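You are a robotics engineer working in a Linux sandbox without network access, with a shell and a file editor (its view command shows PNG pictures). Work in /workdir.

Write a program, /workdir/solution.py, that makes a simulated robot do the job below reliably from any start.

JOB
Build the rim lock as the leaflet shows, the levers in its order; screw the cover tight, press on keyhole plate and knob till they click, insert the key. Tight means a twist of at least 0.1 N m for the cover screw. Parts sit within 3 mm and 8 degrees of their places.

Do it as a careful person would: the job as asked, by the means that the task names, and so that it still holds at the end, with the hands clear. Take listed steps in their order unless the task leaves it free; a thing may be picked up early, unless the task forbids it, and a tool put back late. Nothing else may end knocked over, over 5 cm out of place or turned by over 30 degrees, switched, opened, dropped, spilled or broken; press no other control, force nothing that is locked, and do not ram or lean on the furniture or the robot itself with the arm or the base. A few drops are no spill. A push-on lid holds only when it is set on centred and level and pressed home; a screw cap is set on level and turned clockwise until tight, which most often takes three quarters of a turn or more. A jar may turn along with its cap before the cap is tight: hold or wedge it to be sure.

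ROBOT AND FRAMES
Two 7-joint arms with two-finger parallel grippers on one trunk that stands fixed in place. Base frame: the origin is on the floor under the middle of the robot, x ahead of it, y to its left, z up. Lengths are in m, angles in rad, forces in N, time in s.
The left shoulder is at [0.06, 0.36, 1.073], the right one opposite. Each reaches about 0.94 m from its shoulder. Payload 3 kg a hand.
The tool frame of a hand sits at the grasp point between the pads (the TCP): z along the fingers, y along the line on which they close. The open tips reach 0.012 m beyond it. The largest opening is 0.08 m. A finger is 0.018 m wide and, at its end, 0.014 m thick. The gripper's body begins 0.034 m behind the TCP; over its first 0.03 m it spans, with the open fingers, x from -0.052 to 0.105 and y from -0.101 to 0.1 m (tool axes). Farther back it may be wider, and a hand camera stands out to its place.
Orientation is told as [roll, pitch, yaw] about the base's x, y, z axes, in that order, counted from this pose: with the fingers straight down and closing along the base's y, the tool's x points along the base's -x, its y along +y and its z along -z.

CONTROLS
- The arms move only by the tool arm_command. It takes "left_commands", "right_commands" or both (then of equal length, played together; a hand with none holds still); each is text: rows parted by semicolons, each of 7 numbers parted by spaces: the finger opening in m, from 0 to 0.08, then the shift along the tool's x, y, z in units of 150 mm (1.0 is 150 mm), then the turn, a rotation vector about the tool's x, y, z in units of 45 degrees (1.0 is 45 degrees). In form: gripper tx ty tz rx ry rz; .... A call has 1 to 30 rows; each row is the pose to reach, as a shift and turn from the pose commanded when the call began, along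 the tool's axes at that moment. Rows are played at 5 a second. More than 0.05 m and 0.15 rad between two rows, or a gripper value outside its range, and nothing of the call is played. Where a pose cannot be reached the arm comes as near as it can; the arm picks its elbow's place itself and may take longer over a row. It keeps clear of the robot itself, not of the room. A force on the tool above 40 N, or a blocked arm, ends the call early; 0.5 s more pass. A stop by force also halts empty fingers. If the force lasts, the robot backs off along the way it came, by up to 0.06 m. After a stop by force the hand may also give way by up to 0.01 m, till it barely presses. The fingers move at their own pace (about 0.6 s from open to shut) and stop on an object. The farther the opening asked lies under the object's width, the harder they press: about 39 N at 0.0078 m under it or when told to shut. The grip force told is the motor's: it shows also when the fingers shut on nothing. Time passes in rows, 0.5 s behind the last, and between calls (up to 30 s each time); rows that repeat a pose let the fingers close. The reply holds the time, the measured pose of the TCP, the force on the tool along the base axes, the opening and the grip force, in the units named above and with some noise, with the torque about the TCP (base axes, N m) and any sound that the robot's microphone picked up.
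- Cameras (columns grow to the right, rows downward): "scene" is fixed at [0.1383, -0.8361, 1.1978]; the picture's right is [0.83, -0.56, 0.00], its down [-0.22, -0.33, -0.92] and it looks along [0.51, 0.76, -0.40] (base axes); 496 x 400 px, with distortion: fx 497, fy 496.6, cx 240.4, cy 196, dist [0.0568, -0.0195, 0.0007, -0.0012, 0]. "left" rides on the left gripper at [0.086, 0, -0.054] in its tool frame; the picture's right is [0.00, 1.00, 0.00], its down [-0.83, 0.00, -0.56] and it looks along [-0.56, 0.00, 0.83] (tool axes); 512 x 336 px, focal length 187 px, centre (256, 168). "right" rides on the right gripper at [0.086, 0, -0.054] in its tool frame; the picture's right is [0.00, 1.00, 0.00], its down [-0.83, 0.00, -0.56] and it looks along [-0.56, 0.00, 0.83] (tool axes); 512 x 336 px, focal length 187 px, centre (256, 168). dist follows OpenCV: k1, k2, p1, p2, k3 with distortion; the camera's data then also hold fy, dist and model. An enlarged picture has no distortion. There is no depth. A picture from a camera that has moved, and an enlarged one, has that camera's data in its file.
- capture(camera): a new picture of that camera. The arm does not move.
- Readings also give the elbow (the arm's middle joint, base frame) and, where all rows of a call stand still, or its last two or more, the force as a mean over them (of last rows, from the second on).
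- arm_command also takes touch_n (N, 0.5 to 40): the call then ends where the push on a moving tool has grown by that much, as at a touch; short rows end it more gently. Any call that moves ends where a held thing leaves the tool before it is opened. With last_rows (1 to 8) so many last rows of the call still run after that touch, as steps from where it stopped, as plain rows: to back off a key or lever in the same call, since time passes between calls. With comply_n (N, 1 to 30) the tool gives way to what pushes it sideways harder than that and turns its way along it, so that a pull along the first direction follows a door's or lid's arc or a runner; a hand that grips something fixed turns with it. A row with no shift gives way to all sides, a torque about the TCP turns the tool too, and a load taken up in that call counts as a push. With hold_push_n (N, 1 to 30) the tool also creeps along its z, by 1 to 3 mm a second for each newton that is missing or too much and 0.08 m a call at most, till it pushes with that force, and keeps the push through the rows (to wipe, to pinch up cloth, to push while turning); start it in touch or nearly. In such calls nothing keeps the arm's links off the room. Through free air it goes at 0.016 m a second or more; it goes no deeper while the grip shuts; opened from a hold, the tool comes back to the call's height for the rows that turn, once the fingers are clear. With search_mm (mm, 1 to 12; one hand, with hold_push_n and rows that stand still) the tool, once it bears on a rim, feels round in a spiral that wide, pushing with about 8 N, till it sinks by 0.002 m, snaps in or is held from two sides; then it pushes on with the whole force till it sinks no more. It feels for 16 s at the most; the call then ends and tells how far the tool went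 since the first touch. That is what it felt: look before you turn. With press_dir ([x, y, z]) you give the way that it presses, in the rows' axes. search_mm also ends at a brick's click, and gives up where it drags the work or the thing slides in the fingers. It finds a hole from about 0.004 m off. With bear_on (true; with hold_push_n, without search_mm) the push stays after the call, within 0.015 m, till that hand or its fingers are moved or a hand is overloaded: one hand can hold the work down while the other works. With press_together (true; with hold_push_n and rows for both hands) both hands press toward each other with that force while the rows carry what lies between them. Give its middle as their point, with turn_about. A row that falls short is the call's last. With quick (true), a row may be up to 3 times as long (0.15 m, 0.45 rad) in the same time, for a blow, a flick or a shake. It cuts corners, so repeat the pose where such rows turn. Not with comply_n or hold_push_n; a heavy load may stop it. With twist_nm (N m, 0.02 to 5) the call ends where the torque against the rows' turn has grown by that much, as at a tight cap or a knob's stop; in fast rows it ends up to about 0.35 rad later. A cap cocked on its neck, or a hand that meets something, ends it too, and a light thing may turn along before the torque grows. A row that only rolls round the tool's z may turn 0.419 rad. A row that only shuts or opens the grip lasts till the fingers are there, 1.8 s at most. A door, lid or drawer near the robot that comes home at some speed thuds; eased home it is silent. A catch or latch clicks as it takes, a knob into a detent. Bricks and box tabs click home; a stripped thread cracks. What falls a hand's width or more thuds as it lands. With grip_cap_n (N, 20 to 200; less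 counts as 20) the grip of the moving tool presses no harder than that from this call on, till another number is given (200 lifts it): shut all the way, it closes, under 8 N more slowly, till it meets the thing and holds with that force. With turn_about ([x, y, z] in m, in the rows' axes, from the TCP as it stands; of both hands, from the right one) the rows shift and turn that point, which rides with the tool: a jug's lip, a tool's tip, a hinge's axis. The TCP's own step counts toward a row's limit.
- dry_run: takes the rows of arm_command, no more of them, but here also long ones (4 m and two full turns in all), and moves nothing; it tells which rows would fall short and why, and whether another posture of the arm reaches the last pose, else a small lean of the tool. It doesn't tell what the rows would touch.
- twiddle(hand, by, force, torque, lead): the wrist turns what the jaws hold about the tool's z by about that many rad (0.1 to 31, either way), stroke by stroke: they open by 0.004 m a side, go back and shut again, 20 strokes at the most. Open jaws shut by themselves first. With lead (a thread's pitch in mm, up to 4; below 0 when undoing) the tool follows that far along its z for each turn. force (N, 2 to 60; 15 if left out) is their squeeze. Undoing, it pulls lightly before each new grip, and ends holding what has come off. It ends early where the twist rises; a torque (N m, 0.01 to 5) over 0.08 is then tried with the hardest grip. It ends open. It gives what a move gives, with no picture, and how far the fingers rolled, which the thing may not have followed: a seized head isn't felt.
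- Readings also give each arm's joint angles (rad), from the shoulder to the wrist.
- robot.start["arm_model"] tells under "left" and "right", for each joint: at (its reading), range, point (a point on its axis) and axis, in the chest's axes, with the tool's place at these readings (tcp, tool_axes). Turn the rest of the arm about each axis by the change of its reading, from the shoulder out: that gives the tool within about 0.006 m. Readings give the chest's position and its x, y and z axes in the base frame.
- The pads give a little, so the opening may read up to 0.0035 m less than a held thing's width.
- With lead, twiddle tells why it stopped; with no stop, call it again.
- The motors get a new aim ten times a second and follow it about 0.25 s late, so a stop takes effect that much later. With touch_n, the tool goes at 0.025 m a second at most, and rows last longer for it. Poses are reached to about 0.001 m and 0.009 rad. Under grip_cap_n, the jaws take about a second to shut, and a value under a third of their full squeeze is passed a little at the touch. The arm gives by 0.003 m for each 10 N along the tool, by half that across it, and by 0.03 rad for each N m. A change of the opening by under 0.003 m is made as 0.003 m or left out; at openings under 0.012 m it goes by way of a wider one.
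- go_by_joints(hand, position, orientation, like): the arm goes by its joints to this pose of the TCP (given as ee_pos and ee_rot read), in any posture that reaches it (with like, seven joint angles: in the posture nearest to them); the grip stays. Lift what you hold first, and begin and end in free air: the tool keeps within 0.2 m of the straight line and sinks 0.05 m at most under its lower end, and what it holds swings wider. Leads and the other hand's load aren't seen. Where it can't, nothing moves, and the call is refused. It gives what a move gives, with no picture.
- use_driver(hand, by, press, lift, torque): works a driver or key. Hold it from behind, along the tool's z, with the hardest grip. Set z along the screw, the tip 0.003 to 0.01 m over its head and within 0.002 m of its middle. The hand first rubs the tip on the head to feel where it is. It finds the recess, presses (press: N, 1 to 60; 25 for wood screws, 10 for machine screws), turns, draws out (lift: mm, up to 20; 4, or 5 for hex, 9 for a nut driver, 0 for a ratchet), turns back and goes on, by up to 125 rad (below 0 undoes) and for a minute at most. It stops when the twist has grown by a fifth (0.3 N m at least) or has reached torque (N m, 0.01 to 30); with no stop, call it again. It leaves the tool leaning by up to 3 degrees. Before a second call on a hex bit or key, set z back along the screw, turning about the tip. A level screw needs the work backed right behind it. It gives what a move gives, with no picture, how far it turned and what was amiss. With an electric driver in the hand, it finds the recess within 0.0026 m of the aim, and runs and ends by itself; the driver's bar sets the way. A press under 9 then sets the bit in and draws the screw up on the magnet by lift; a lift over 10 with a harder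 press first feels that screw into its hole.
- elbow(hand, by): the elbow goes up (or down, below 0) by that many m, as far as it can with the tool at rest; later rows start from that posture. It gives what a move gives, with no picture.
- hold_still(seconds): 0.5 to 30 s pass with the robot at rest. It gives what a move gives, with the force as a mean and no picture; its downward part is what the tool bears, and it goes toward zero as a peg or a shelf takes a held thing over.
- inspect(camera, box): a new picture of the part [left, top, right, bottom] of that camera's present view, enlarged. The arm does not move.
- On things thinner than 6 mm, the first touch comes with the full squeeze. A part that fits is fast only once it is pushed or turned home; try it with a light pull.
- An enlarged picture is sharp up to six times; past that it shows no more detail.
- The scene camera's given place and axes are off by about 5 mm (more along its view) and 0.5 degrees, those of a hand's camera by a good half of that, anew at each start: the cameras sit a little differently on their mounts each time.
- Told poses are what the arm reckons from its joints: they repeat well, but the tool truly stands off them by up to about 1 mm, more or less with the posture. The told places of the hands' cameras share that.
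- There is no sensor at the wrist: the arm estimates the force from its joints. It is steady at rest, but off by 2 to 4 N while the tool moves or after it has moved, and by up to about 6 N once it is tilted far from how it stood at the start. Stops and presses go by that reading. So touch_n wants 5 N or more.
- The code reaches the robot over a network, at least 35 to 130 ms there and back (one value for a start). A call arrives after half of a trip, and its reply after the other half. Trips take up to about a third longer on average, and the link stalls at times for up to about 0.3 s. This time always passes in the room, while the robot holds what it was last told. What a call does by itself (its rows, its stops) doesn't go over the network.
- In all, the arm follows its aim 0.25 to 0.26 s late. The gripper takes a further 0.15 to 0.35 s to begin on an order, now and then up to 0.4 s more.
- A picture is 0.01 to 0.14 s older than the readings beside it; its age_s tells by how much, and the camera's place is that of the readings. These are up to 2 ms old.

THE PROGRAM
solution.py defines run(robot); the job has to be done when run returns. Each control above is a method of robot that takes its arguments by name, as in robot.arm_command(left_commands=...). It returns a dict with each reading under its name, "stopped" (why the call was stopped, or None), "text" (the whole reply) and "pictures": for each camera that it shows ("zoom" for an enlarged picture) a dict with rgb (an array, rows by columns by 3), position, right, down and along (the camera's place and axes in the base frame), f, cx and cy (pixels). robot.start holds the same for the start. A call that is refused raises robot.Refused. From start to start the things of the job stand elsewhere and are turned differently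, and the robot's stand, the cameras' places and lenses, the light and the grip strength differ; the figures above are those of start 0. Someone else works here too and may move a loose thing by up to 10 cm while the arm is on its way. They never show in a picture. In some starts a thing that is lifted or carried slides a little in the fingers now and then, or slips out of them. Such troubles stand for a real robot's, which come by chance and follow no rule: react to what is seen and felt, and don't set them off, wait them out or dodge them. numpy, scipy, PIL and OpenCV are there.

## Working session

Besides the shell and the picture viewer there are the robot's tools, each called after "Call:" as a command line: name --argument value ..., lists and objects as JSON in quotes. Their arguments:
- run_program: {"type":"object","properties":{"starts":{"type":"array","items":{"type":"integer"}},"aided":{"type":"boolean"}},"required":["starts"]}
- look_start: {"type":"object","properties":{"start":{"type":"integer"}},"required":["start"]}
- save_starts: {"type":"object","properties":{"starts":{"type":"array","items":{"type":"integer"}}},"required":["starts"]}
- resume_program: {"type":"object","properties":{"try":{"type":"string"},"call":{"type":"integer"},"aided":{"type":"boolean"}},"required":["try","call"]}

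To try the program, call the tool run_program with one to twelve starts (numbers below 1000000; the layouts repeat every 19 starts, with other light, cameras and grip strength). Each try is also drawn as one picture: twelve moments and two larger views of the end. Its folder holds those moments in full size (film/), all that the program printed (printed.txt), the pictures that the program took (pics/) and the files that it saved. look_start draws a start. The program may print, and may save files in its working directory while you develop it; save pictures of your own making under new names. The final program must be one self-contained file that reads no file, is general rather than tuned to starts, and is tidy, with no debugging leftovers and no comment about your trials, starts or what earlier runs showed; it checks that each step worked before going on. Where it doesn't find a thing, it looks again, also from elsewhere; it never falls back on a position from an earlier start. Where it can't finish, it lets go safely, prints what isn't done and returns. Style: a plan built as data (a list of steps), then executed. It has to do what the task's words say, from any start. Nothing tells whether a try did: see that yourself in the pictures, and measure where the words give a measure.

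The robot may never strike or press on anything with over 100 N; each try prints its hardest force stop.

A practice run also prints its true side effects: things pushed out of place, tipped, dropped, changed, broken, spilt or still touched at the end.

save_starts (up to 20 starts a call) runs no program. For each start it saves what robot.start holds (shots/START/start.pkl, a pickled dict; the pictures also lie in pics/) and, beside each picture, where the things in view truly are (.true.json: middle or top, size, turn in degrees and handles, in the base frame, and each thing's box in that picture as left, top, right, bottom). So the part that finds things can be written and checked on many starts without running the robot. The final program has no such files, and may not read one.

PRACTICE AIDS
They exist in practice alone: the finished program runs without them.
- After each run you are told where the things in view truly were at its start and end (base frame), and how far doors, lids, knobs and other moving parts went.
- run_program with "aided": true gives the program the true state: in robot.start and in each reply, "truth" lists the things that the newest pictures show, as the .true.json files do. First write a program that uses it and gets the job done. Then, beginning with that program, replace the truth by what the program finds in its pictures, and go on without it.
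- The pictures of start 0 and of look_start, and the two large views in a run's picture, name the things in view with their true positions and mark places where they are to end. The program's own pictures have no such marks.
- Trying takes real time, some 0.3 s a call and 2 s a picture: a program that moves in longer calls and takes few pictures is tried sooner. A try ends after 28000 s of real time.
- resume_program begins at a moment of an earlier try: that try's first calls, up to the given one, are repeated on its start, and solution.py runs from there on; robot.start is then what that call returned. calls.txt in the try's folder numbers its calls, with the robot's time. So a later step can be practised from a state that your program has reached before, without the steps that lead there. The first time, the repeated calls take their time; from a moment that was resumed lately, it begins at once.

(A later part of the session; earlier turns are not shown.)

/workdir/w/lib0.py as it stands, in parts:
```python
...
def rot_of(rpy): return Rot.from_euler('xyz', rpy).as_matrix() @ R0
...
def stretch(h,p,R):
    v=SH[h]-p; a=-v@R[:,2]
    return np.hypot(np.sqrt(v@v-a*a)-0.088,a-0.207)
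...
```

View /workdir/w/v.png

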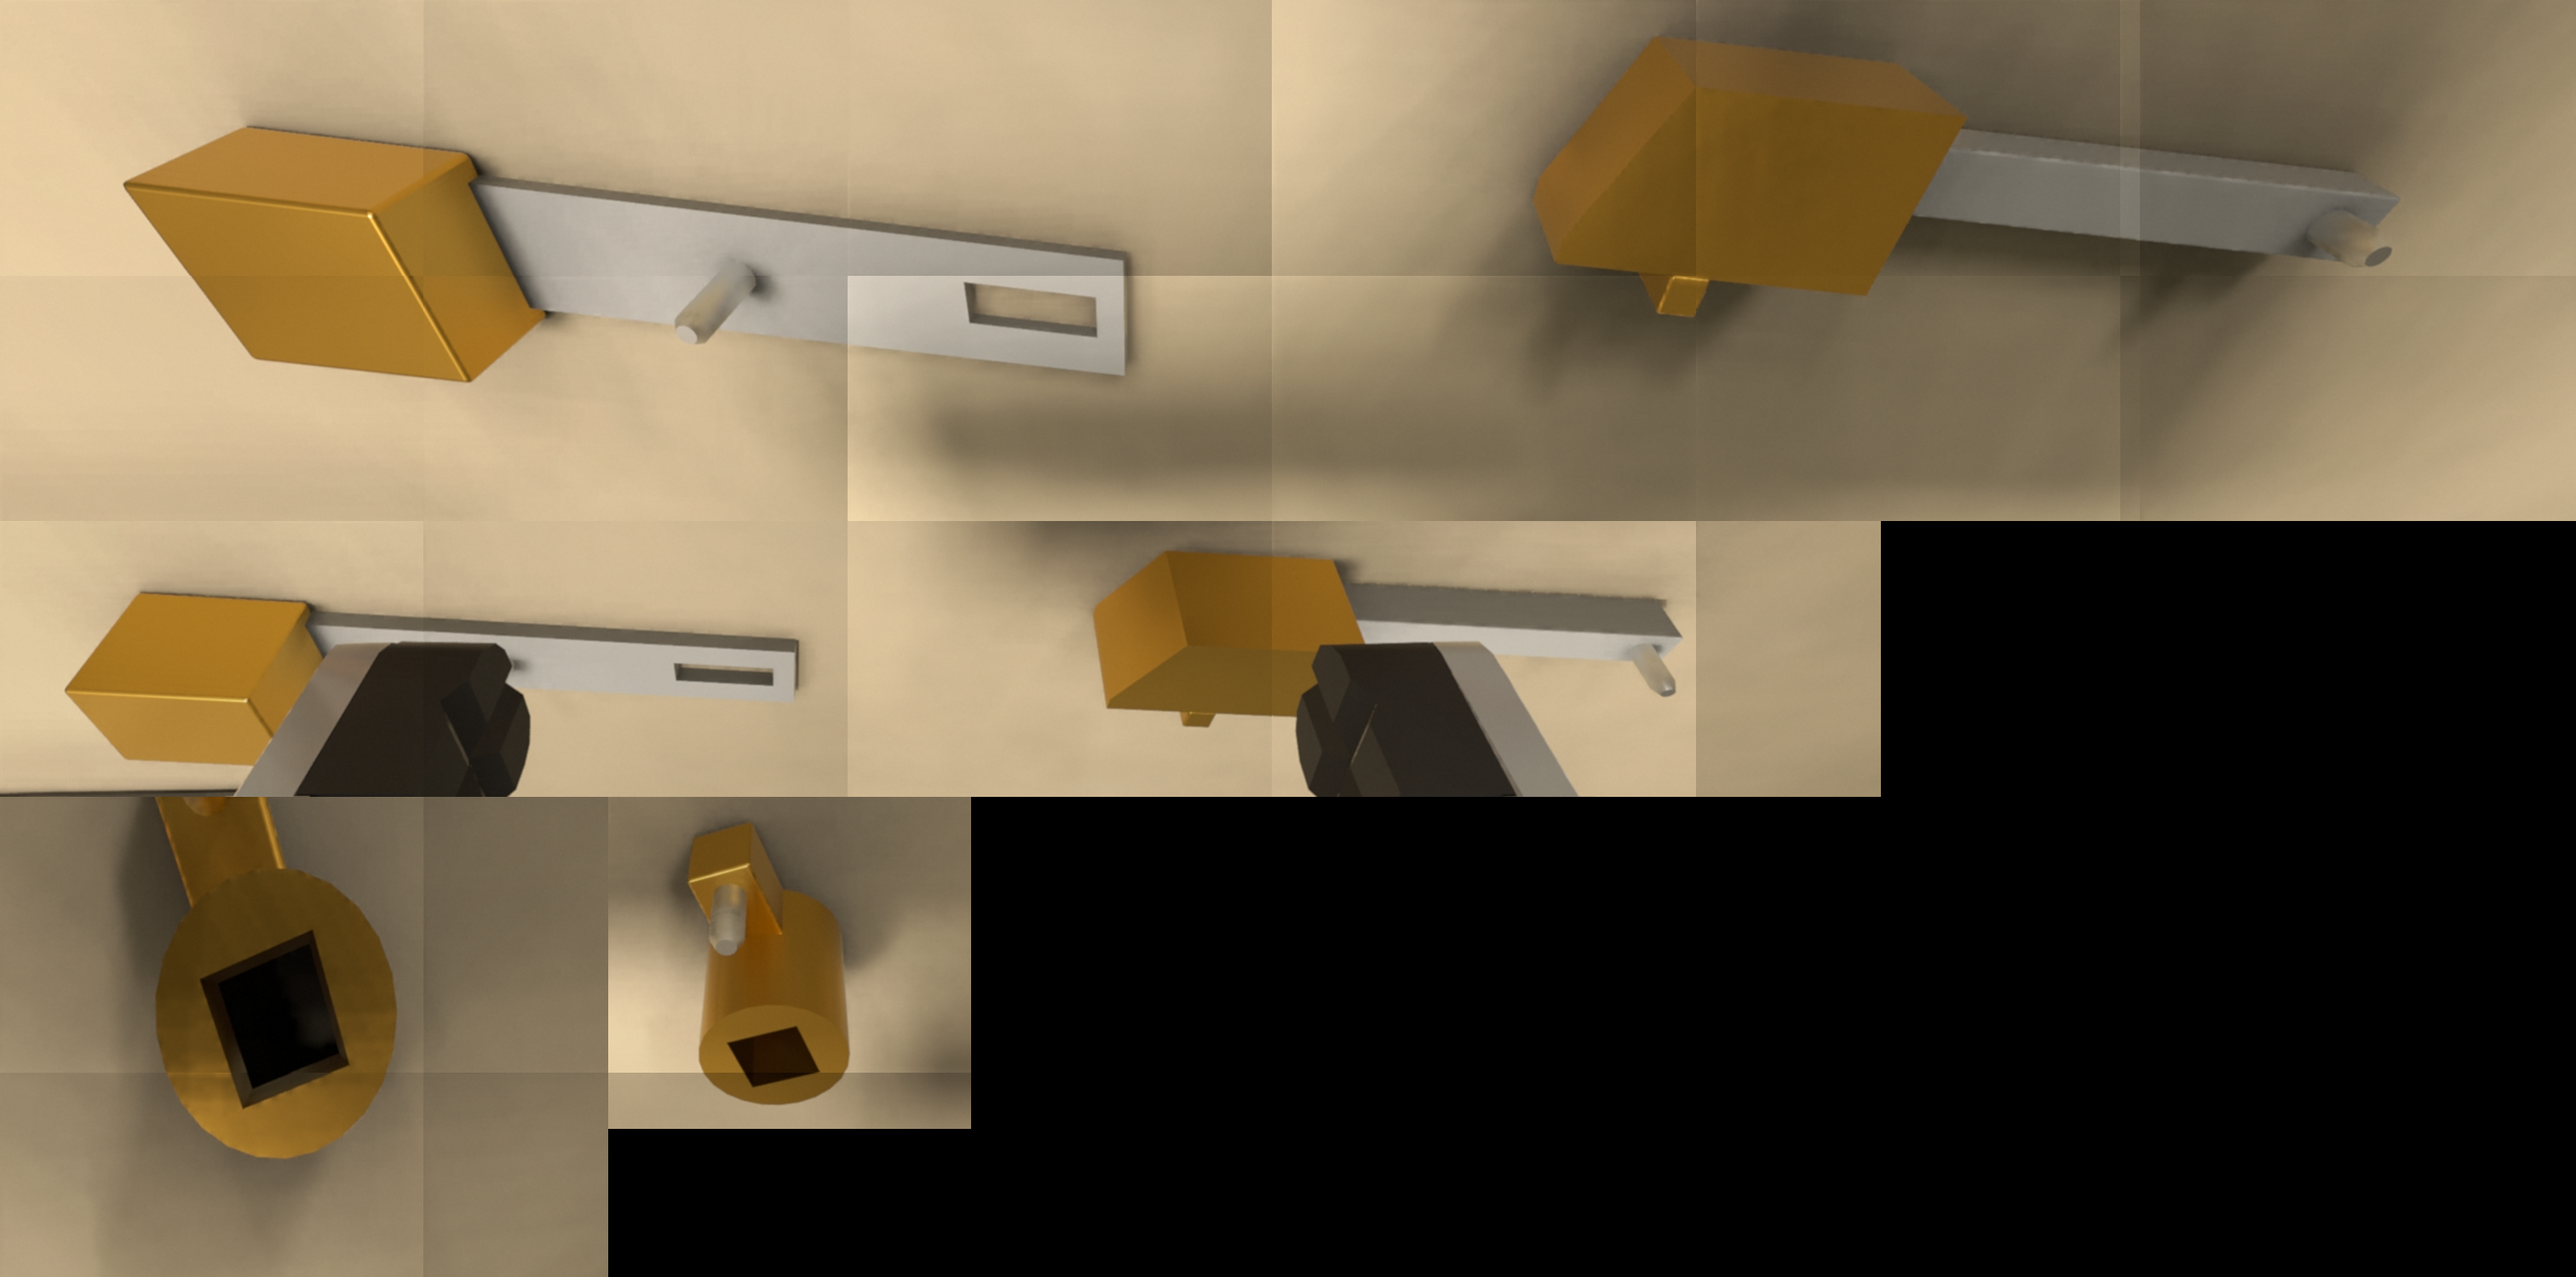

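View /workdir/w/v2.png

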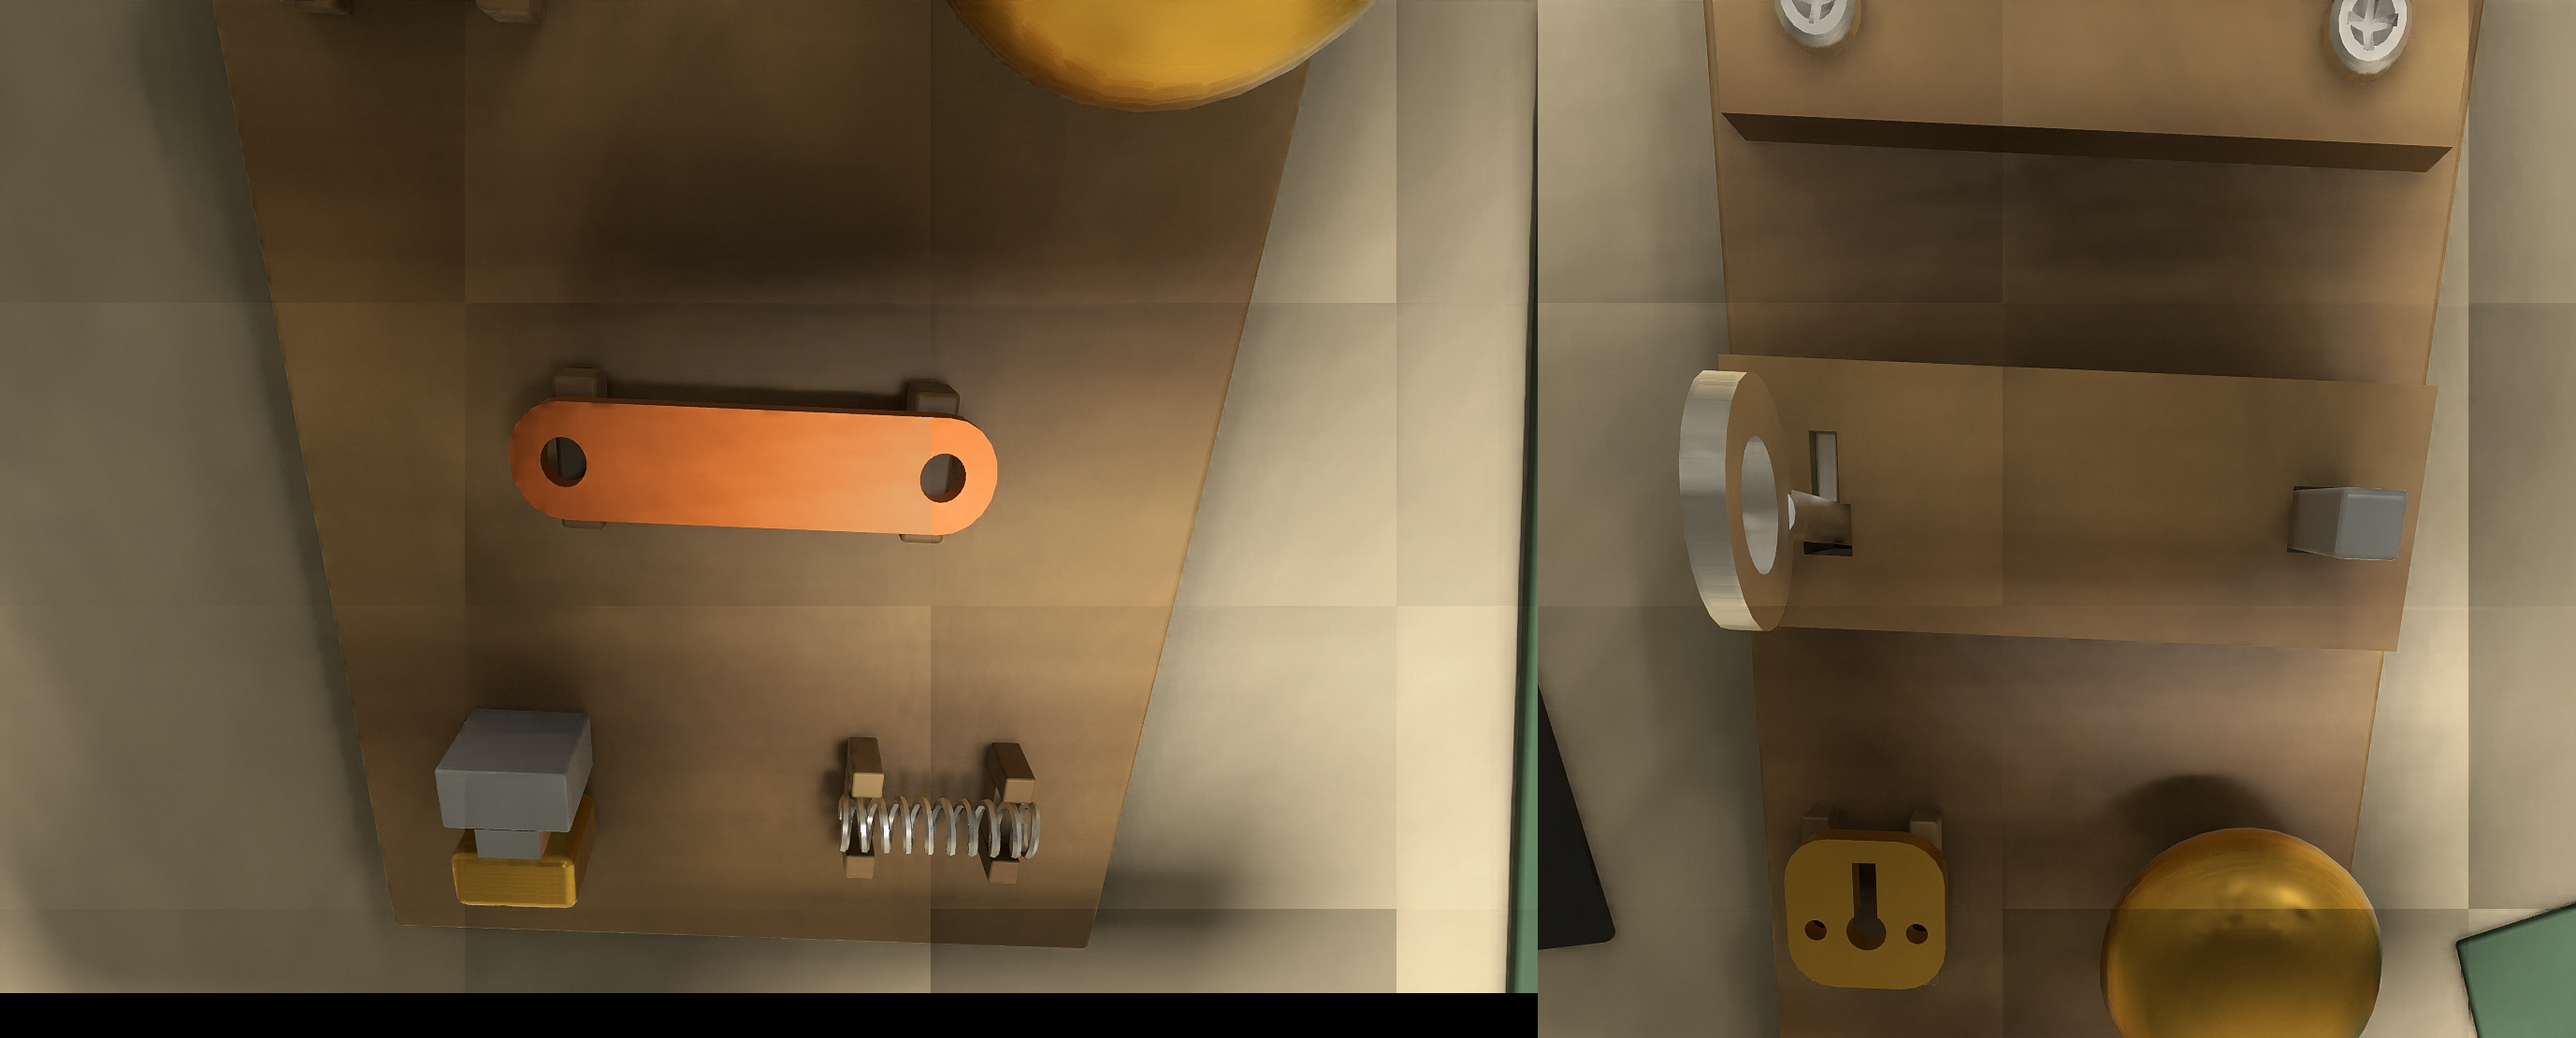

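```bash
cd /workdir
python3 - <<'E'
import pickle,numpy as np,sys
sys.path.insert(0,'/workdir/w')
from lib0 import *
for h in ['left','right']:
    A=[]
    for s in range(19):
        d=pickle.load(open(f'/workdir/shots/{s}/start.pkl','rb'))
        m=d['arm_model'][h]; R=np.array(m['tool_axes']).T; R=rot_of(d[h+'_ee_rot']);p=np.array(d[h+'_ee_pos']); c=d['pictures'][h]
        A.append(np.r_[R.T@(c['position']-p),R.T@c['right'],R.T@c['along'],d[h+'_gripper_width']])
    A=np.array(A); print(A.mean(0).round(5),A.std(0).round(5))
# pixel convention of zooms
a=pickle.load(open('/workdir/runs/002_start0/c1.pkl','rb')); z=pickle.load(open('/workdir/runs/002_start0/z_11.pkl','rb'))
print({k:v for k,v in z.items() if k!='rgb'},z['rgb'].shape)
k=a['f']/z['f']
for off in [0,0.5]:
    M=np.array([[k,0,a['cx']-k*z['cx']+off*k-off],[0,k,a['cy']-k*z['cy']+off*k-off]])
    zz=cv2.GaussianBlur(z['rgb'].mean(2).astype(np.float32),(0,0),1.5)
    w=cv2.warpAffine(zz,M,(512,336)); g=a['rgb'].mean(2).astype(np.float32)
    W=np.eye(2,3,dtype=np.float32)
    print(off,cv2.findTransformECC(w[105:185,200:310],g[105:185,200:310],W,cv2.MOTION_TRANSLATION)[1][:,2])
E
python3 - <<'E'
import cv2,numpy as np
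d='/workdir/runs/006_start0/'
L=[cv2.imread(d+n+'.png') for n in ['case_0','case_3','cover_top']]
print([l.shape for l in L])
cv2.imwrite('/workdir/w/v.png',cv2.resize(L[2],None,fx=0.6,fy=0.6,interpolation=cv2.INTER_AREA))
E
```

```text
[ 8.6380e-02  1.4000e-04 -5.3140e-02 -3.7000e-04  1.0000e+00 -2.8000e-04
 -5.6216e-01  4.0000e-05  8.2703e-01  8.0020e-02] [6.7e-04 7.4e-04 2.5e-04 7.6e-04 0.0e+00 9.2e-04 1.0e-03 7.1e-04 6.9e-04
 7.0e-05]
[ 8.6130e-02  0.0000e+00 -5.3720e-02 -3.1000e-04  1.0000e+00 -1.0000e-04
 -5.6226e-01 -1.0000e-04  8.2699e-01  8.0020e-02] [5.60e-04 5.60e-04 1.70e-04 8.10e-04 0.00e+00 1.13e-03 8.60e-04 9.10e-04
 5.60e-04 7.00e-05]
{'position': array([ 0.618 , -0.1   ,  1.0458]), 'right': array([-3.6e-03,  1.0e+00,  1.0e-04]), 'down': array([0.3686, 0.0012, 0.9296]), 'along': array([ 0.9296,  0.0034, -0.3686]), 'f': 697.1, 'cx': 256.0, 'cy': 253.9, 'age_s': 0.026} (336, 512, 3)
0 [-0.70415336 -0.39236292]
0.5 [-0.33530995 -0.02577505]
[(966, 3072, 3), (1530, 1614, 3), (1176, 2148, 3)]
```

View /workdir/w/v.png

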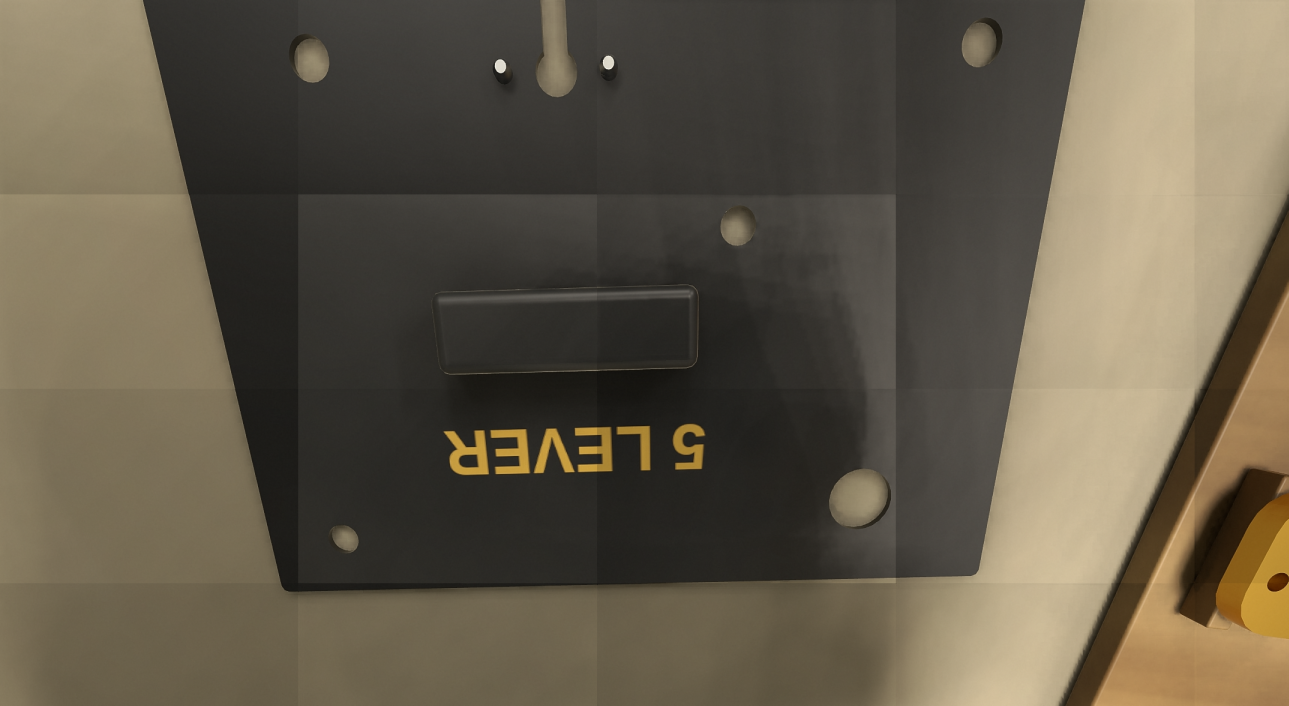

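```bash
cd /workdir; python3 - <<'E'
import pickle,numpy as np,sys,glob
sys.path.insert(0,'/workdir/w')
from lib0 import *
np.set_printoptions(suppress=True,linewidth=150)
for f in sorted(glob.glob('runs/006_start0/*.pkl')):
    c=pickle.load(open(f,'rb')); p,R=c['ee']
    print(f[15:].ljust(16),(R.T@(c['position']-p)*1000).round(1),(R.T@c['right']).round(4),(R.T@c['along']).round(4))
a=pickle.load(open('/workdir/runs/002_start0/c1.pkl','rb'))
for n in ['00','01','10','11','20','21','22']:
  z=pickle.load(open(f'/workdir/runs/002_start0/z_{n}.pkl','rb'))
  k=a['f']/z['f']; off=0.5
  M=np.array([[k,0,a['cx']-k*z['cx']+off*k-off],[0,k,a['cy']-k*z['cy']+off*k-off]])
  x0,y0=int(M[0,2])+6,int(M[1,2])+6
  out=[]
  for ch in range(3):
    zz=cv2.GaussianBlur(z['rgb'][:,:,ch].astype(np.float32),(0,0),1.5)
    w=cv2.warpAffine(zz,M,(512,336)); g=a['rgb'][:,:,ch].astype(np.float32)
    W=np.eye(2,3,dtype=np.float32)
    out.append(cv2.findTransformECC(w[y0:y0+78,x0:x0+124],g[y0:y0+78,x0:x0+124],W,cv2.MOTION_TRANSLATION)[1][:,2].round(2))
  print(n,z['cx'],z['cy'],out)
E
```

```text
/bolts_side.pkl  [ 86.3  -0.9 -53.2] [-0.0011  1.      0.0004] [-0.5623 -0.0009  0.8269]
/bolts_top.pkl   [ 86.5  -0.9 -53.2] [ 0.0005  1.     -0.0009] [-0.562   0.001   0.8271]
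/case_0.pkl      [ 86.1   0.4 -53.9] [ 0.0001  1.     -0.001 ] [-0.5607  0.0009  0.8279]
/case_1.pkl      [ 85.7   0.6 -53.5] [ 0.0008  1.     -0.0009] [-0.5622  0.0013  0.8271]
/case_2.pkl      [ 86.7   0.5 -53.7] [0.0004 1.     0.0003] [-0.5632 -0.0001  0.8263]
/case_3.pkl      [ 85.6  -0.4 -53.6] [-0.0002  1.     -0.0011] [-0.5629  0.0006  0.8265]
/case_4.pkl      [ 86.3  -0.4 -53.5] [-0.0005  1.      0.0003] [-0.563  -0.0005  0.8265]
/cover_top.pkl   [ 86.2   0.5 -53.7] [ 0.0004  1.0001 -0.0011] [-0.5628  0.0011  0.8266]
/fol_side.pkl    [ 86.3  -1.  -53.3] [ 0.0003  1.     -0.0007] [-0.5618  0.0008  0.8272]
/fol_top.pkl     [ 86.2  -0.9 -53.1] [ 0.0002  1.     -0.001 ] [-0.5604  0.0009  0.8281]
/rackA_top.pkl   [ 86.    0.8 -53.8] [ 0.0002  1.     -0.0009] [-0.5614  0.0008  0.8275]
/rackB_top.pkl   [ 86.1   0.7 -53.6] [0.0007 1.     0.0005] [-0.5612 -0.0001  0.8277]
/rack_side.pkl   [ 85.8   0.1 -53.8] [-0.0006  1.     -0.0001] [-0.5624 -0.0003  0.8269]
/tray_side.pkl   [ 85.6   0.1 -53.5] [0.0001 1.0001 0.0006] [-0.5618 -0.0004  0.8274]
/tray_top.pkl    [ 86.   -1.2 -53.6] [ 0.0004  1.     -0.0004] [-0.5625  0.0005  0.8269]
00 629.3 552.5 [array([-0.11, -0.05], dtype=float32), array([-0.15, -0.07], dtype=float32), array([-0.14, -0.12], dtype=float32)]
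01 629.3 253.9 [array([-0.3 , -0.03], dtype=float32), array([-0.28, -0.03], dtype=float32), array([-0.28, -0.05], dtype=float32)]
10 256.0 552.5 [array([-0.27, -0.21], dtype=float32), array([-0.28, -0.19], dtype=float32), array([-0.24, -0.2 ], dtype=float32)]
11 256.0 253.9 [array([-0.36, -0.03], dtype=float32), array([-0.37, -0.01], dtype=float32), array([-0.35, -0.01], dtype=float32)]
20 -117.3 552.5 [array([-0.46,  0.01], dtype=float32), array([-0.43,  0.05], dtype=float32), array([-0.35,  0.01], dtype=float32)]
21 -117.3 253.9 [array([-0.28,  0.21], dtype=float32), array([-0.28,  0.2 ], dtype=float32), array([-0.27,  0.14], dtype=float32)]
22 -117.3 -44.8 [array([-0.22,  0.18], dtype=float32), array([-0.2 ,  0.17], dtype=float32), array([-0.21,  0.18], dtype=float32)]
```

```bash
mkdir -p /workdir/src; cd /workdir; cat > src/a_geometry.py <<'E'
import cv2
import numpy as np
from scipy.spatial import ConvexHull
from scipy.spatial.transform import Rotation

# ----------------------------------------------------------------------------
# Poses (4 x 4 matrices; lengths in mm, angles in degrees unless named otherwise)
# ----------------------------------------------------------------------------


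def pose(position=(0, 0, 0), rotation=None):
    matrix = np.eye(4)
    matrix[:3, 3] = position
    if rotation is not None:
        matrix[:3, :3] = rotation
    return matrix


def shift(x=0.0, y=0.0, z=0.0):
    return pose((x, y, z))


def turn(axis, degrees):
    return pose(rotation=Rotation.from_euler(axis, degrees, degrees=True).as_matrix())


def flat(x, y, z, yaw=0.0):
    return shift(x, y, z) @ turn("z", yaw)


def inverse(matrix):
    return pose(-matrix[:3, :3].T @ matrix[:3, 3], matrix[:3, :3].T)


def apply(matrix, points):
    return np.asarray(points, float) @ matrix[:3, :3].T + matrix[:3, 3]


def from_vector(vector):
    """The pose of a shift (mm) and a rotation vector (rad)."""
    return pose(vector[:3], Rotation.from_rotvec(vector[3:]).as_matrix())


def to_vector(matrix):
    return np.r_[matrix[:3, 3], Rotation.from_matrix(matrix[:3, :3]).as_rotvec()]


def yaw_of(matrix):
    return np.degrees(np.arctan2(matrix[1, 0], matrix[0, 0]))


def tilt_of(matrix):
    return np.degrees(np.arccos(np.clip(matrix[2, 2], -1, 1)))


def wrap(degrees, period=360.0):
    return (degrees + period / 2) % period - period / 2


def unit(vectors):
    return vectors / np.maximum(np.linalg.norm(vectors, axis=-1, keepdims=True), 1e-9)


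# ----------------------------------------------------------------------------
# Shapes: unions of convex solids, with outlines drawn on their upper faces
# ----------------------------------------------------------------------------


def at_height(outline, z):
    return np.c_[np.asarray(outline, float), np.full(len(outline), float(z))]


def rectangle(x0, x1, y0, y1):
    return np.array([(x0, y0), (x1, y0), (x1, y1), (x0, y1)], float)


def arc(x, y, radius, start=0.0, end=360.0, count=24):
    angles = np.radians(np.linspace(start, end, count, endpoint=abs(end - start) < 360))
    return np.c_[x + radius * np.cos(angles), y + radius * np.sin(angles)]


def prism(outline, z0, z1):
    return np.vstack([at_height(outline, z0), at_height(outline, z1)])


def box(x0, x1, y0, y1, z0, z1):
    return prism(rectangle(x0, x1, y0, y1), z0, z1)


def lathe(x, y, profile, count=24):
    """An upright round solid from (radius, height) pairs."""
    return np.vstack([at_height(arc(x, y, radius, count=count), z) for radius, z in profile])


def ring(x, y, radius, z):
    return at_height(arc(x, y, radius), z)


class Shape:
    """Convex solids that show edges, closed outlines, and solids that only hide."""

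    CREASE = np.cos(np.radians(50))

    def __init__(self, solids=(), outlines=(), blanks=(), spacing=1.0):
        self.planes, self.bounds = [], []
        edges, offset = [], 0
        for index, corners in enumerate([*solids, *blanks]):
            hull = ConvexHull(corners)
            self.planes.append(np.unique(hull.equations.round(5), axis=0))
            middle = (corners.min(0) + corners.max(0)) / 2
            self.bounds.append((middle, np.linalg.norm(corners - middle, axis=1).max()))
            if index < len(solids):
                edges += self._hull_edges(hull, offset)
                offset += len(corners)
        up = np.array([0.0, 0.0, 1.0])
        for outline in outlines:
            count = len(outline)
            edges += [(offset + i, offset + (i + 1) % count, up, up, True) for i in range(count)]
            offset += count
        self.corners = np.vstack([*solids, *outlines, *blanks])
        self._sample(edges, spacing)

    def _hull_edges(self, hull, offset):
        edges = []
        for face, (triangle, neighbours) in enumerate(zip(hull.simplices, hull.neighbors)):
            for k, other in enumerate(neighbours):
                left, right = hull.equations[face, :3], hull.equations[other, :3]
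                if face < other and left @ right < 0.9995:
                    edges.append((offset + triangle[k - 1], offset + triangle[k - 2],
                                  left, right, left @ right < self.CREASE))
        return edges

    def _sample(self, edges, spacing):
        rows = []
        for a, b, left, right, crease in edges:
            length = np.linalg.norm(self.corners[a] - self.corners[b])
            count = int(np.clip(round(length / spacing), 1, 12 + length / (4 * spacing)))
            rows += [(a, b, (i + 0.5) / count, crease, *left, *right) for i in range(count)]
        rows = np.array(rows, float).reshape(-1, 10)
        self.ends, self.share = rows[:, :2].astype(int), rows[:, 2:3]
        first, second = self.corners[self.ends[:, 0]], self.corners[self.ends[:, 1]]
        self.points = first + self.share * (second - first)
        self.tangents = unit(second - first)
        self.crease, self.left, self.right = rows[:, 3] > 0, rows[:, 4:7], rows[:, 7:10]

    def hides(self, points, eye, margin=-0.08):
        """Which of the points lie behind this shape, seen from the eye (all in its frame)."""
        hidden = np.zeros(len(points), bool)
        rays = eye - points
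        lengths = np.maximum((rays ** 2).sum(1), 1e-9)
        for planes, (middle, radius) in zip(self.planes, self.bounds):
            nearest = np.clip(((middle - points) * rays).sum(1) / lengths, 0, 1)
            miss = np.linalg.norm(points + nearest[:, None] * rays - middle, axis=1)
            near = np.flatnonzero((miss < radius + abs(margin)) & ~hidden)
            height = points[near] @ planes[:, :3].T + planes[:, 3] - margin
            rate = rays[near] @ planes[:, :3].T
            rate[np.abs(rate) < 1e-9] = 1e-9
            crossing = -height / rate
            enter = np.where(rate < 0, crossing, 0).max(1, initial=0)
            leave = np.where(rate > 0, crossing, 1).min(1, initial=1)
            hidden[near] = enter < leave
        return hidden

    def seen_from(self, eye):
        """Indices of the edge points that show from the eye (in this shape's frame)."""
        sight = eye - self.points
        left, right = (sight * self.left).sum(1) > 0, (sight * self.right).sum(1) > 0
        shown = np.flatnonzero((left != right) | (self.crease & left))
        return shown[~self.hides(self.points[shown], eye)]
E
cat > w/mod.py <<'E'
"""modelling helpers (development only)"""
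import sys,pickle; sys.path.insert(0,'/workdir/src')
from a_geometry import *
np.set_printoptions(suppress=True,linewidth=170,precision=3)
class V:
    def __init__(s,p,blur=1.0):
        if isinstance(p,str): p=pickle.load(open(p,'rb'))
        s.raw=p; s.rgb=p['rgb']; s.f=p['f']; s.c=np.array([p['cx']-0.5,p['cy']-0.5])
        U,_,Vt=np.linalg.svd(np.c_[p['right'],p['down'],p['along']]); s.told=pose(np.array(p['position'])*1000,U@Vt); s.T=s.told.copy()
        im=cv2.GaussianBlur(np.sqrt(s.rgb.astype(np.float32)+6),(0,0),blur)
        s.gx=cv2.Sobel(im,cv2.CV_32F,1,0,scale=1/8); s.gy=cv2.Sobel(im,cv2.CV_32F,0,1,scale=1/8)
    def pc(s,C): return s.c+s.f*C[...,:2]/C[...,2:]
    def proj(s,X): return s.pc(apply(inverse(s.T),X))
    def back(s,uv,O,z):
        M=inverse(O)@s.T; d=np.c_[(np.atleast_2d(uv)-s.c)/s.f,np.ones(len(np.atleast_2d(uv)))]@M[:3,:3].T
        return M[:3,3]+d*((z-M[2,3])/d[:,2])[:,None]
    def height(s,uv,O,xy):
        M=inverse(O)@s.T; d=M[:3,:3]@np.r_[(np.array(uv)-s.c)/s.f,1]; t=(np.array(xy)-M[:2,3])@d[:2]/(d[:2]@d[:2]); return M[:3,3]+t*d
    def search(s,uv,n,R,thr=0.04):
        R=int(np.ceil(R))+1; k=np.arange(-R,R+1)
        m=(uv[:,None]+k[None,:,None]*n[:,None]).astype(np.float32)
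        gx=cv2.remap(s.gx,m[...,0],m[...,1],cv2.INTER_LINEAR); gy=cv2.remap(s.gy,m[...,0],m[...,1],cv2.INTER_LINEAR)
        gn=np.linalg.norm(gx*n[:,0,None,None]+gy*n[:,1,None,None],axis=2); gt=np.linalg.norm(gx*n[:,1,None,None]-gy*n[:,0,None,None],axis=2)
        a,b,c=gn[:,:-2],gn[:,1:-1],gn[:,2:]
        ok=(b>a)&(b>=c)&(b>thr)&(gt[:,1:-1]<0.6*b)
        off=k[1:-1]+0.5*(a-c)/np.minimum(a-2*b+c,-1e-6)
        sc=np.where(ok,b/(b+0.25)*np.exp(-2*(off/R)**2),0); j=sc.argmax(1); i=np.arange(len(uv))
        return off[i,j],np.where(sc[i,j]>0,b[i,j]/(b[i,j]+0.15),0)
    def ortho(s,O,z,x0,x1,y0,y1,k=8,grid=10):
        X,Y=np.meshgrid(x0+(np.arange(int((x1-x0)*k)))/k,y1-(np.arange(int((y1-y0)*k)))/k)
        u=s.proj(apply(O,np.dstack([X,Y,np.full_like(X,z)]))).astype(np.float32)
        im=np.ascontiguousarray(cv2.remap(s.rgb,u[...,0],u[...,1],cv2.INTER_LINEAR)[:,:,::-1]); im=(255*(im/255.)**0.7).astype(np.uint8)
        for x in np.arange(np.ceil(x0/grid)*grid,x1,grid):
            cv2.putText(im,'%g'%x,(int((x-x0)*k)-8,12),0,0.4,(255,255,0),1)
            for y in np.arange(np.ceil(y0/grid)*grid,y1,grid):
                cv2.drawMarker(im,(int(round((x-x0)*k)),int(round((y1-y)*k))),(255,255,0),cv2.MARKER_CROSS,5)
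        for y in np.arange(np.ceil(y0/grid)*grid,y1,grid): cv2.putText(im,'%g'%y,(2,int((y1-y)*k)+4),0,0.4,(255,255,0),1)
        return im
def visible(v,sh,O,occ=()):
    idx=sh.seen_from(apply(inverse(O),v.T[:3,3])); W=apply(O,sh.points[idx])
    u=v.proj(W); h,w=v.rgb.shape[:2]; ok=(u[:,0]>3)&(u[:,1]>3)&(u[:,0]<w-4)&(u[:,1]<h-4)
    for s2,O2 in occ:
        I=inverse(O2); ok&=~s2.hides(apply(I,W),apply(I,v.T[:3,3]),0.5)
    return idx[ok]
def draw(v,sh,O,im=None,col=(0,0,255),occ=()):
    if im is None: im=np.ascontiguousarray((255*(v.rgb[:,:,::-1]/255.)**0.7).astype(np.uint8))
    for p in v.proj(apply(O,sh.points[visible(v,sh,O,occ)])): cv2.circle(im,tuple((p*8).round().astype(int)),8,col,-1,cv2.LINE_AA,3)
    return im
def bundle(build,par,free,views,posefn,x0,sig,radii=(2,1.5,1,.7,.5,.35,.25,.25,.2,.2),spacing=0.7,psig=3.0,quiet=False):
    """build(par)->dict(solids,outlines); posefn(x,i)->camera_from_object; x0 with prior sigmas sig"""
    par=dict(par); p0=np.array([par[k] for k in free],float); z0=np.r_[p0,x0]; z=z0.copy(); S=np.r_[np.full(len(free),psig),sig]; nf=len(free)
    def corners(z):
        d=build({**par,**dict(zip(free,z[:nf]))}); return np.vstack([*d.get('solids',[]),*d.get('outlines',[]),*d.get('blanks',[])]),d
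    for R in radii:
        sh=Shape(**corners(z)[1],spacing=spacing); obs=[]
        for i,v in enumerate(views):
            C=posefn(z[nf:],i); v.T=np.eye(4); idx=visible(v,sh,C,getattr(v,'occ',())); P=apply(C,sh.points[idx])
            u=v.pc(P); t=v.pc(apply(C,sh.points[idx]+0.1*sh.tangents[idx]))-u; t=unit(t); n=np.c_[-t[:,1],t[:,0]]
            px=v.f/np.median(P[:,2]); off,w=v.search(u,n,R*px); k=w>0
            obs.append((idx[k],u[k]+n[k]*off[k,None],n[k],w[k],px))
        def res(z):
            Cn=corners(z)[0]; pts=Cn[sh.ends[:,0]]*(1-sh.share)+Cn[sh.ends[:,1]]*sh.share
            return np.concatenate([((v.pc(apply(posefn(z[nf:],i),pts[o[0]]))-o[1])*o[2]).sum(1)/o[4] for i,(v,o) in enumerate(zip(views,obs))])
        w0=np.concatenate([o[3] for o in obs]); r=res(z)
        J=np.array([(res(z+1e-4*e)-r)/1e-4 for e in np.eye(len(z))]).T; d=np.zeros(len(z))
        for it in range(6):
            e=r+J@d; w=w0/(1+(e/(0.3*R))**2)**2/0.15**2
            H=J.T@(J*w[:,None])+np.diag(1/S**2); d=-np.linalg.solve(H,J.T@(w*r)+(z-z0)/S**2)
        z=z+d
    e=res(z); sd=np.sqrt(np.diag(np.linalg.inv(H)))
    if not quiet:
        print('n',len(e),'median |e|',np.median(abs(e)).round(3))
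        print('  '.join('%s=%.2f%s'%(k,z[i],'?' if sd[i]>0.2 else '') for i,k in enumerate(free)))
    par.update(zip(free,z[:nf]))
    for i,v in enumerate(views): v.T=v.told.copy()
    return par,z[nf:],Shape(**build(par),spacing=spacing)
def pad(L,ax):
    m=max(i.shape[1-ax] for i in L)
    return np.concatenate([np.pad(i,[(0,m-i.shape[0]) if ax==1 else (0,0),(0,m-i.shape[1]) if ax==0 else (0,0),(0,0)]) for i in L],ax)
def show(im,w=1500,name='v'):
    k=min(1,w/im.shape[1],1400/im.shape[0]); cv2.imwrite(f'/workdir/w/{name}.png',cv2.resize(im,None,fx=k,fy=k,interpolation=cv2.INTER_AREA))
E
cat > w/m_case0.py <<'E'
from mod import *
v=V('/workdir/runs/006_start0/case_1.pkl'); O=flat(783,-74,743,-69)
# rough pose from corners
from scipy.optimize import least_squares
pts={(78,-56,'H'):(5,449),(-78,-56,'H'):(1376,470),(78,-56,0):(95,377),(-78,-56,0):(1289,397),(-75,53,3):(1094,976),(75,53,3):(272,966)}
def f(x):
    X=np.array([[a,b,x[6] if c=='H' else c] for a,b,c in pts],float)
    return (v.proj(apply(O@from_vector(np.r_[x[:3],0,0,x[5]]),X))-np.array(list(pts.values()))).ravel()
r=least_squares(f,[0,0,0,0,0,0,24]); print(r.x,r.fun.round(1)); O=O@from_vector(np.r_[r.x[:3],0,0,r.x[5]]); H=r.x[6]
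for n,b,t in [('pivot',(837,664),(855,783)),('pin2',(338,930),(291,1058)),('g1',(600,812),(596,851)),('g2',(602,870),(599,910)),('f1',(1028,890),(1038,915)),('f2',(917,948),(923,973)),('f3',(1007,948),(1015,974)),('s1',(792,820),(794,839)),('s2',(787,871),(789,890)),('s3',(925,822),(930,841)),('s4',(917,874),(921,892)),('stop',(948,822),(955,852))]:
    p=v.back(b,O,3)[0]; print(n,p,v.height(t,O,p[:2]))
for n,u in [('post1',(258,568)),('post1e',(204,560)),('post1h',(237,568)),('post2',(1201,590)),('notch',(501,1074)),('notch',(556,1075)),('fore',(78,665)),('fore',(132,815)),('fore',(153,880)),('fore',(191,979)),('inner',(1343,493))]: print(n,v.back(u,O,H)[0])
print('hole',v.back([(618,519),(593,519)],O,3)); print('notchz',v.height((515,990),O,v.back((502,1066),O,H)[0][:2]))
E
cd w; python3 m_case0.py
```

```text
[ -0.453  -2.859   2.566 -66.363  30.686  -0.014  23.029] [ 0.2 -0.7  1.4 -0.8 -0.1  1.3 -0.6  0.1 -2.  -0.   0.4  0.5]
pivot [-22.046 -14.962   3.   ] [-21.418 -14.808  30.438]
pin2 [61.499 43.244  3.   ] [61.844 43.105 29.986]
g1 [14.147 14.779  3.   ] [14.155 14.778 12.216]
g2 [14.183 27.814  3.   ] [14.067 27.825 12.233]
f1 [-59.2    31.309   3.   ] [-59.395  31.224   8.905]
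f2 [-41.934  46.115   3.   ] [-42.022  46.091   8.76 ]
f3 [-58.112  45.839   3.   ] [-58.121  45.836   8.966]
s1 [-17.407  15.986   3.   ] [-17.389  15.989   7.568]
s2 [-17.33   27.515   3.   ] [-17.345  27.513   7.486]
s3 [-39.35   16.054   3.   ] [-39.365  16.049   7.571]
s4 [-39.56   27.842   3.   ] [-39.524  27.853   7.237]
stop [-43.138  15.99    3.   ] [-42.927  16.066  10.048]
post1 [ 52.476 -41.027  23.029]
post1e [ 58.752 -42.017  23.029]
post1h [ 55.013 -40.985  23.029]
post2 [-62.175 -39.859  23.029]
notch [30.771 56.117 23.029]
notch [21.46  56.226 23.029]
fore [ 78.319 -26.505  23.029]
fore [78.085 -1.148 23.029]
fore [78.322 11.479 23.029]
fore [77.776 33.034 23.029]
inner [-75.086 -52.99   23.029]
hole [[ 10.143 -38.35    3.   ]
 [ 13.574 -38.294   3.   ]]
notchz [30.34  53.977  6.927]
```

```bash
cd /workdir/w; cat > m_case.py <<'E'
from mod import *
par=dict(H=23,F=3,wx=75,wy=53,n0=21.5,n1=30.5,nz=7,a=-26.5,b=-1.3,c=11.4,d=33,px=-22,py=-15,pr=2.5,pt=1.7,pz=27.5,ph=30,qx=62,qy=43,qr=2.5,qt=1.7,qz=27.5,qh=30,
 gx=14,g1=15,g2=28,gr=2,gt=1.2,gz=10.5,gh=12,ax=52,ay=-41,bx=-62,by=-40,R=6.5,r=2.5,Hp=23,kx=10,ky=-38,kr=3.4,fx=-50,fy=38,fd=8,fr=2,ft=1.2,fz=7.5,fh=9,
 s0=-39.4,s1=-17.4,sy0=16,sy1=27.7,sw=1.5,sd=1,sh=7.5,t0=-44.5,t1=-41.5,ty0=16,ty1=28,th=10)
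def build(p):
    globals().update(p)
    S=[box(-78,78,-56,56,0,F),box(-78,-wx,-56,56,F,H),box(-wx,wx,-56,-wy,F,H),box(-wx,n0,wy,56,F,H),box(n1,wx,wy,56,F,H),box(n0,n1,wy,56,F,nz),
       box(wx,78,-56,a,F,H),box(wx,78,b,c,F,H),box(wx,78,d,56,F,H),
       lathe(px,py,[(pr,F),(pr,pz),(pt,ph)]),lathe(qx,qy,[(qr,F),(qr,qz),(qt,qh)]),lathe(ax,ay,[(R,F),(R,Hp)]),lathe(bx,by,[(R,F),(R,Hp)])]
    S+=[lathe(gx,y,[(gr,F),(gr,gz),(gt,gh)]) for y in (g1,g2)]
    S+=[lathe(fx+i*fd,fy+j*fd,[(fr,F),(fr,fz),(ft,fh)]) for i in(-1,1) for j in(-1,1)]
    S+=[box(x-sw,x+sw,y-sd,y+sd,F,sh) for x in(s0,s1) for y in(sy0,sy1)]+[box(t0,t1,ty0,ty1,F,th)]
    return dict(solids=S,outlines=[ring(ax,ay,r,Hp),ring(bx,by,r,Hp),ring(kx,ky,kr,F)])
if __name__=='__main__':
    vs=[V(f'/workdir/runs/006_start0/case_{i}.pkl') for i in range(5)]; O=flat(783,-74,743,-69); Cs=[]
    for v in vs:
        C0=inverse(v.told)@O
        if Cs: C0=D@C0
        _,x,_=bundle(build,par,[],[v],lambda x,i:C0@from_vector(x),np.zeros(6),[3,3,3,.01,.01,.02],radii=(6,5,4,3,2,1.5,1,.7,.5)); Cs.append(C0@from_vector(x)); print(x)
        if len(Cs)==1: D=Cs[0]@inverse(C0)
    p,x,sh=bundle(build,par,list(par),vs,lambda x,i:Cs[i]@from_vector(x[6*i:6*i+6]),np.zeros(30),[3,3,3,.01,.01,.02]*5,radii=(1,1,.7,.7,.5,.35,.25,.25,.2,.2))
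    Cs=[Cs[i]@from_vector(x[6*i:6*i+6]) for i in range(5)]
    pickle.dump((p,Cs,[v.told for v in vs]),open('case.pkl','wb'))
    from scipy.optimize import least_squares
    f=lambda z:np.concatenate([to_vector(inverse(O@from_vector(z[6:]))@v.told@from_vector(z[:6])@C)*[1,1,1,300,300,300] for v,C in zip(vs,Cs)]+[z[8:9]*10])
    r=least_squares(f,np.zeros(12)); print(r.x[:3],np.degrees(r.x[3:6]),r.x[6:9],np.degrees(r.x[9:])); print(r.fun[:30].reshape(5,6))
    v=vs[3]; show(draw(v,sh,v.T@Cs[3]),1300)
E
time python3 m_case.py
```

```text
n 1280 median |e| 0.127

[-0.572 -3.984  2.281 -0.014  0.    -0.013]
n 2160 median |e| 0.149

[-1.336  0.16   1.197  0.009  0.007  0.001]
n 2026 median |e| 0.118

[-0.949  0.153  1.206  0.006 -0.015  0.001]
n 2060 median |e| 0.122

[-1.01  -0.095  1.067 -0.012  0.015  0.001]
n 1914 median |e| 0.11

[-1.043 -0.033  0.45  -0.019  0.001  0.001]
n 9501 median |e| 0.033
H=24.17  F=3.49  wx=75.10  wy=53.10  n0=21.45  n1=30.67  nz=8.12  a=-26.81  b=-1.45  c=11.36  d=32.64  px=-22.02  py=-14.00  pr=2.81  pt=1.83  pz=28.30  ph=30.37  qx=62.05  qy=44.02  qr=2.83  qt=1.84  qz=28.41  qh=30.39  gx=14.01  g1=15.51  g2=28.50  gr=2.05  gt=1.23  gz=10.51  gh=12.39  ax=52.01  ay=-41.05  bx=-62.06  by=-40.03  R=6.54  r=2.53  Hp=24.38  kx=10.00  ky=-37.97  kr=3.54  fx=-50.03  fy=38.02  fd=8.06  fr=2.03  ft=1.12  fz=7.51  fh=9.39  s0=-39.52  s1=-17.54  sy0=16.25  sy1=27.75  sw=1.42  sd=1.19  sh=8.21  t0=-44.85  t1=-42.14  ty0=16.09  ty1=27.96  th=10.61
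[0.944 1.809 3.213] [ 0.069 -0.115 -0.23 ] [-0.883  0.016 -0.001] [-0.055  0.05  -0.552]
[[ 0.105 -0.416 -0.061 -0.313  0.078  0.058]
 [-0.051  0.325 -0.051  0.093 -0.113  0.096]
 [-0.042  0.035  0.129  0.211 -0.166  0.017]
 [-0.129  0.106 -0.015  0.001  0.004  0.011]
 [ 0.116 -0.049 -0.117  0.008  0.197 -0.182]]
real	0m12.689s
user	0m11.251s
sys	0m0.830s
```

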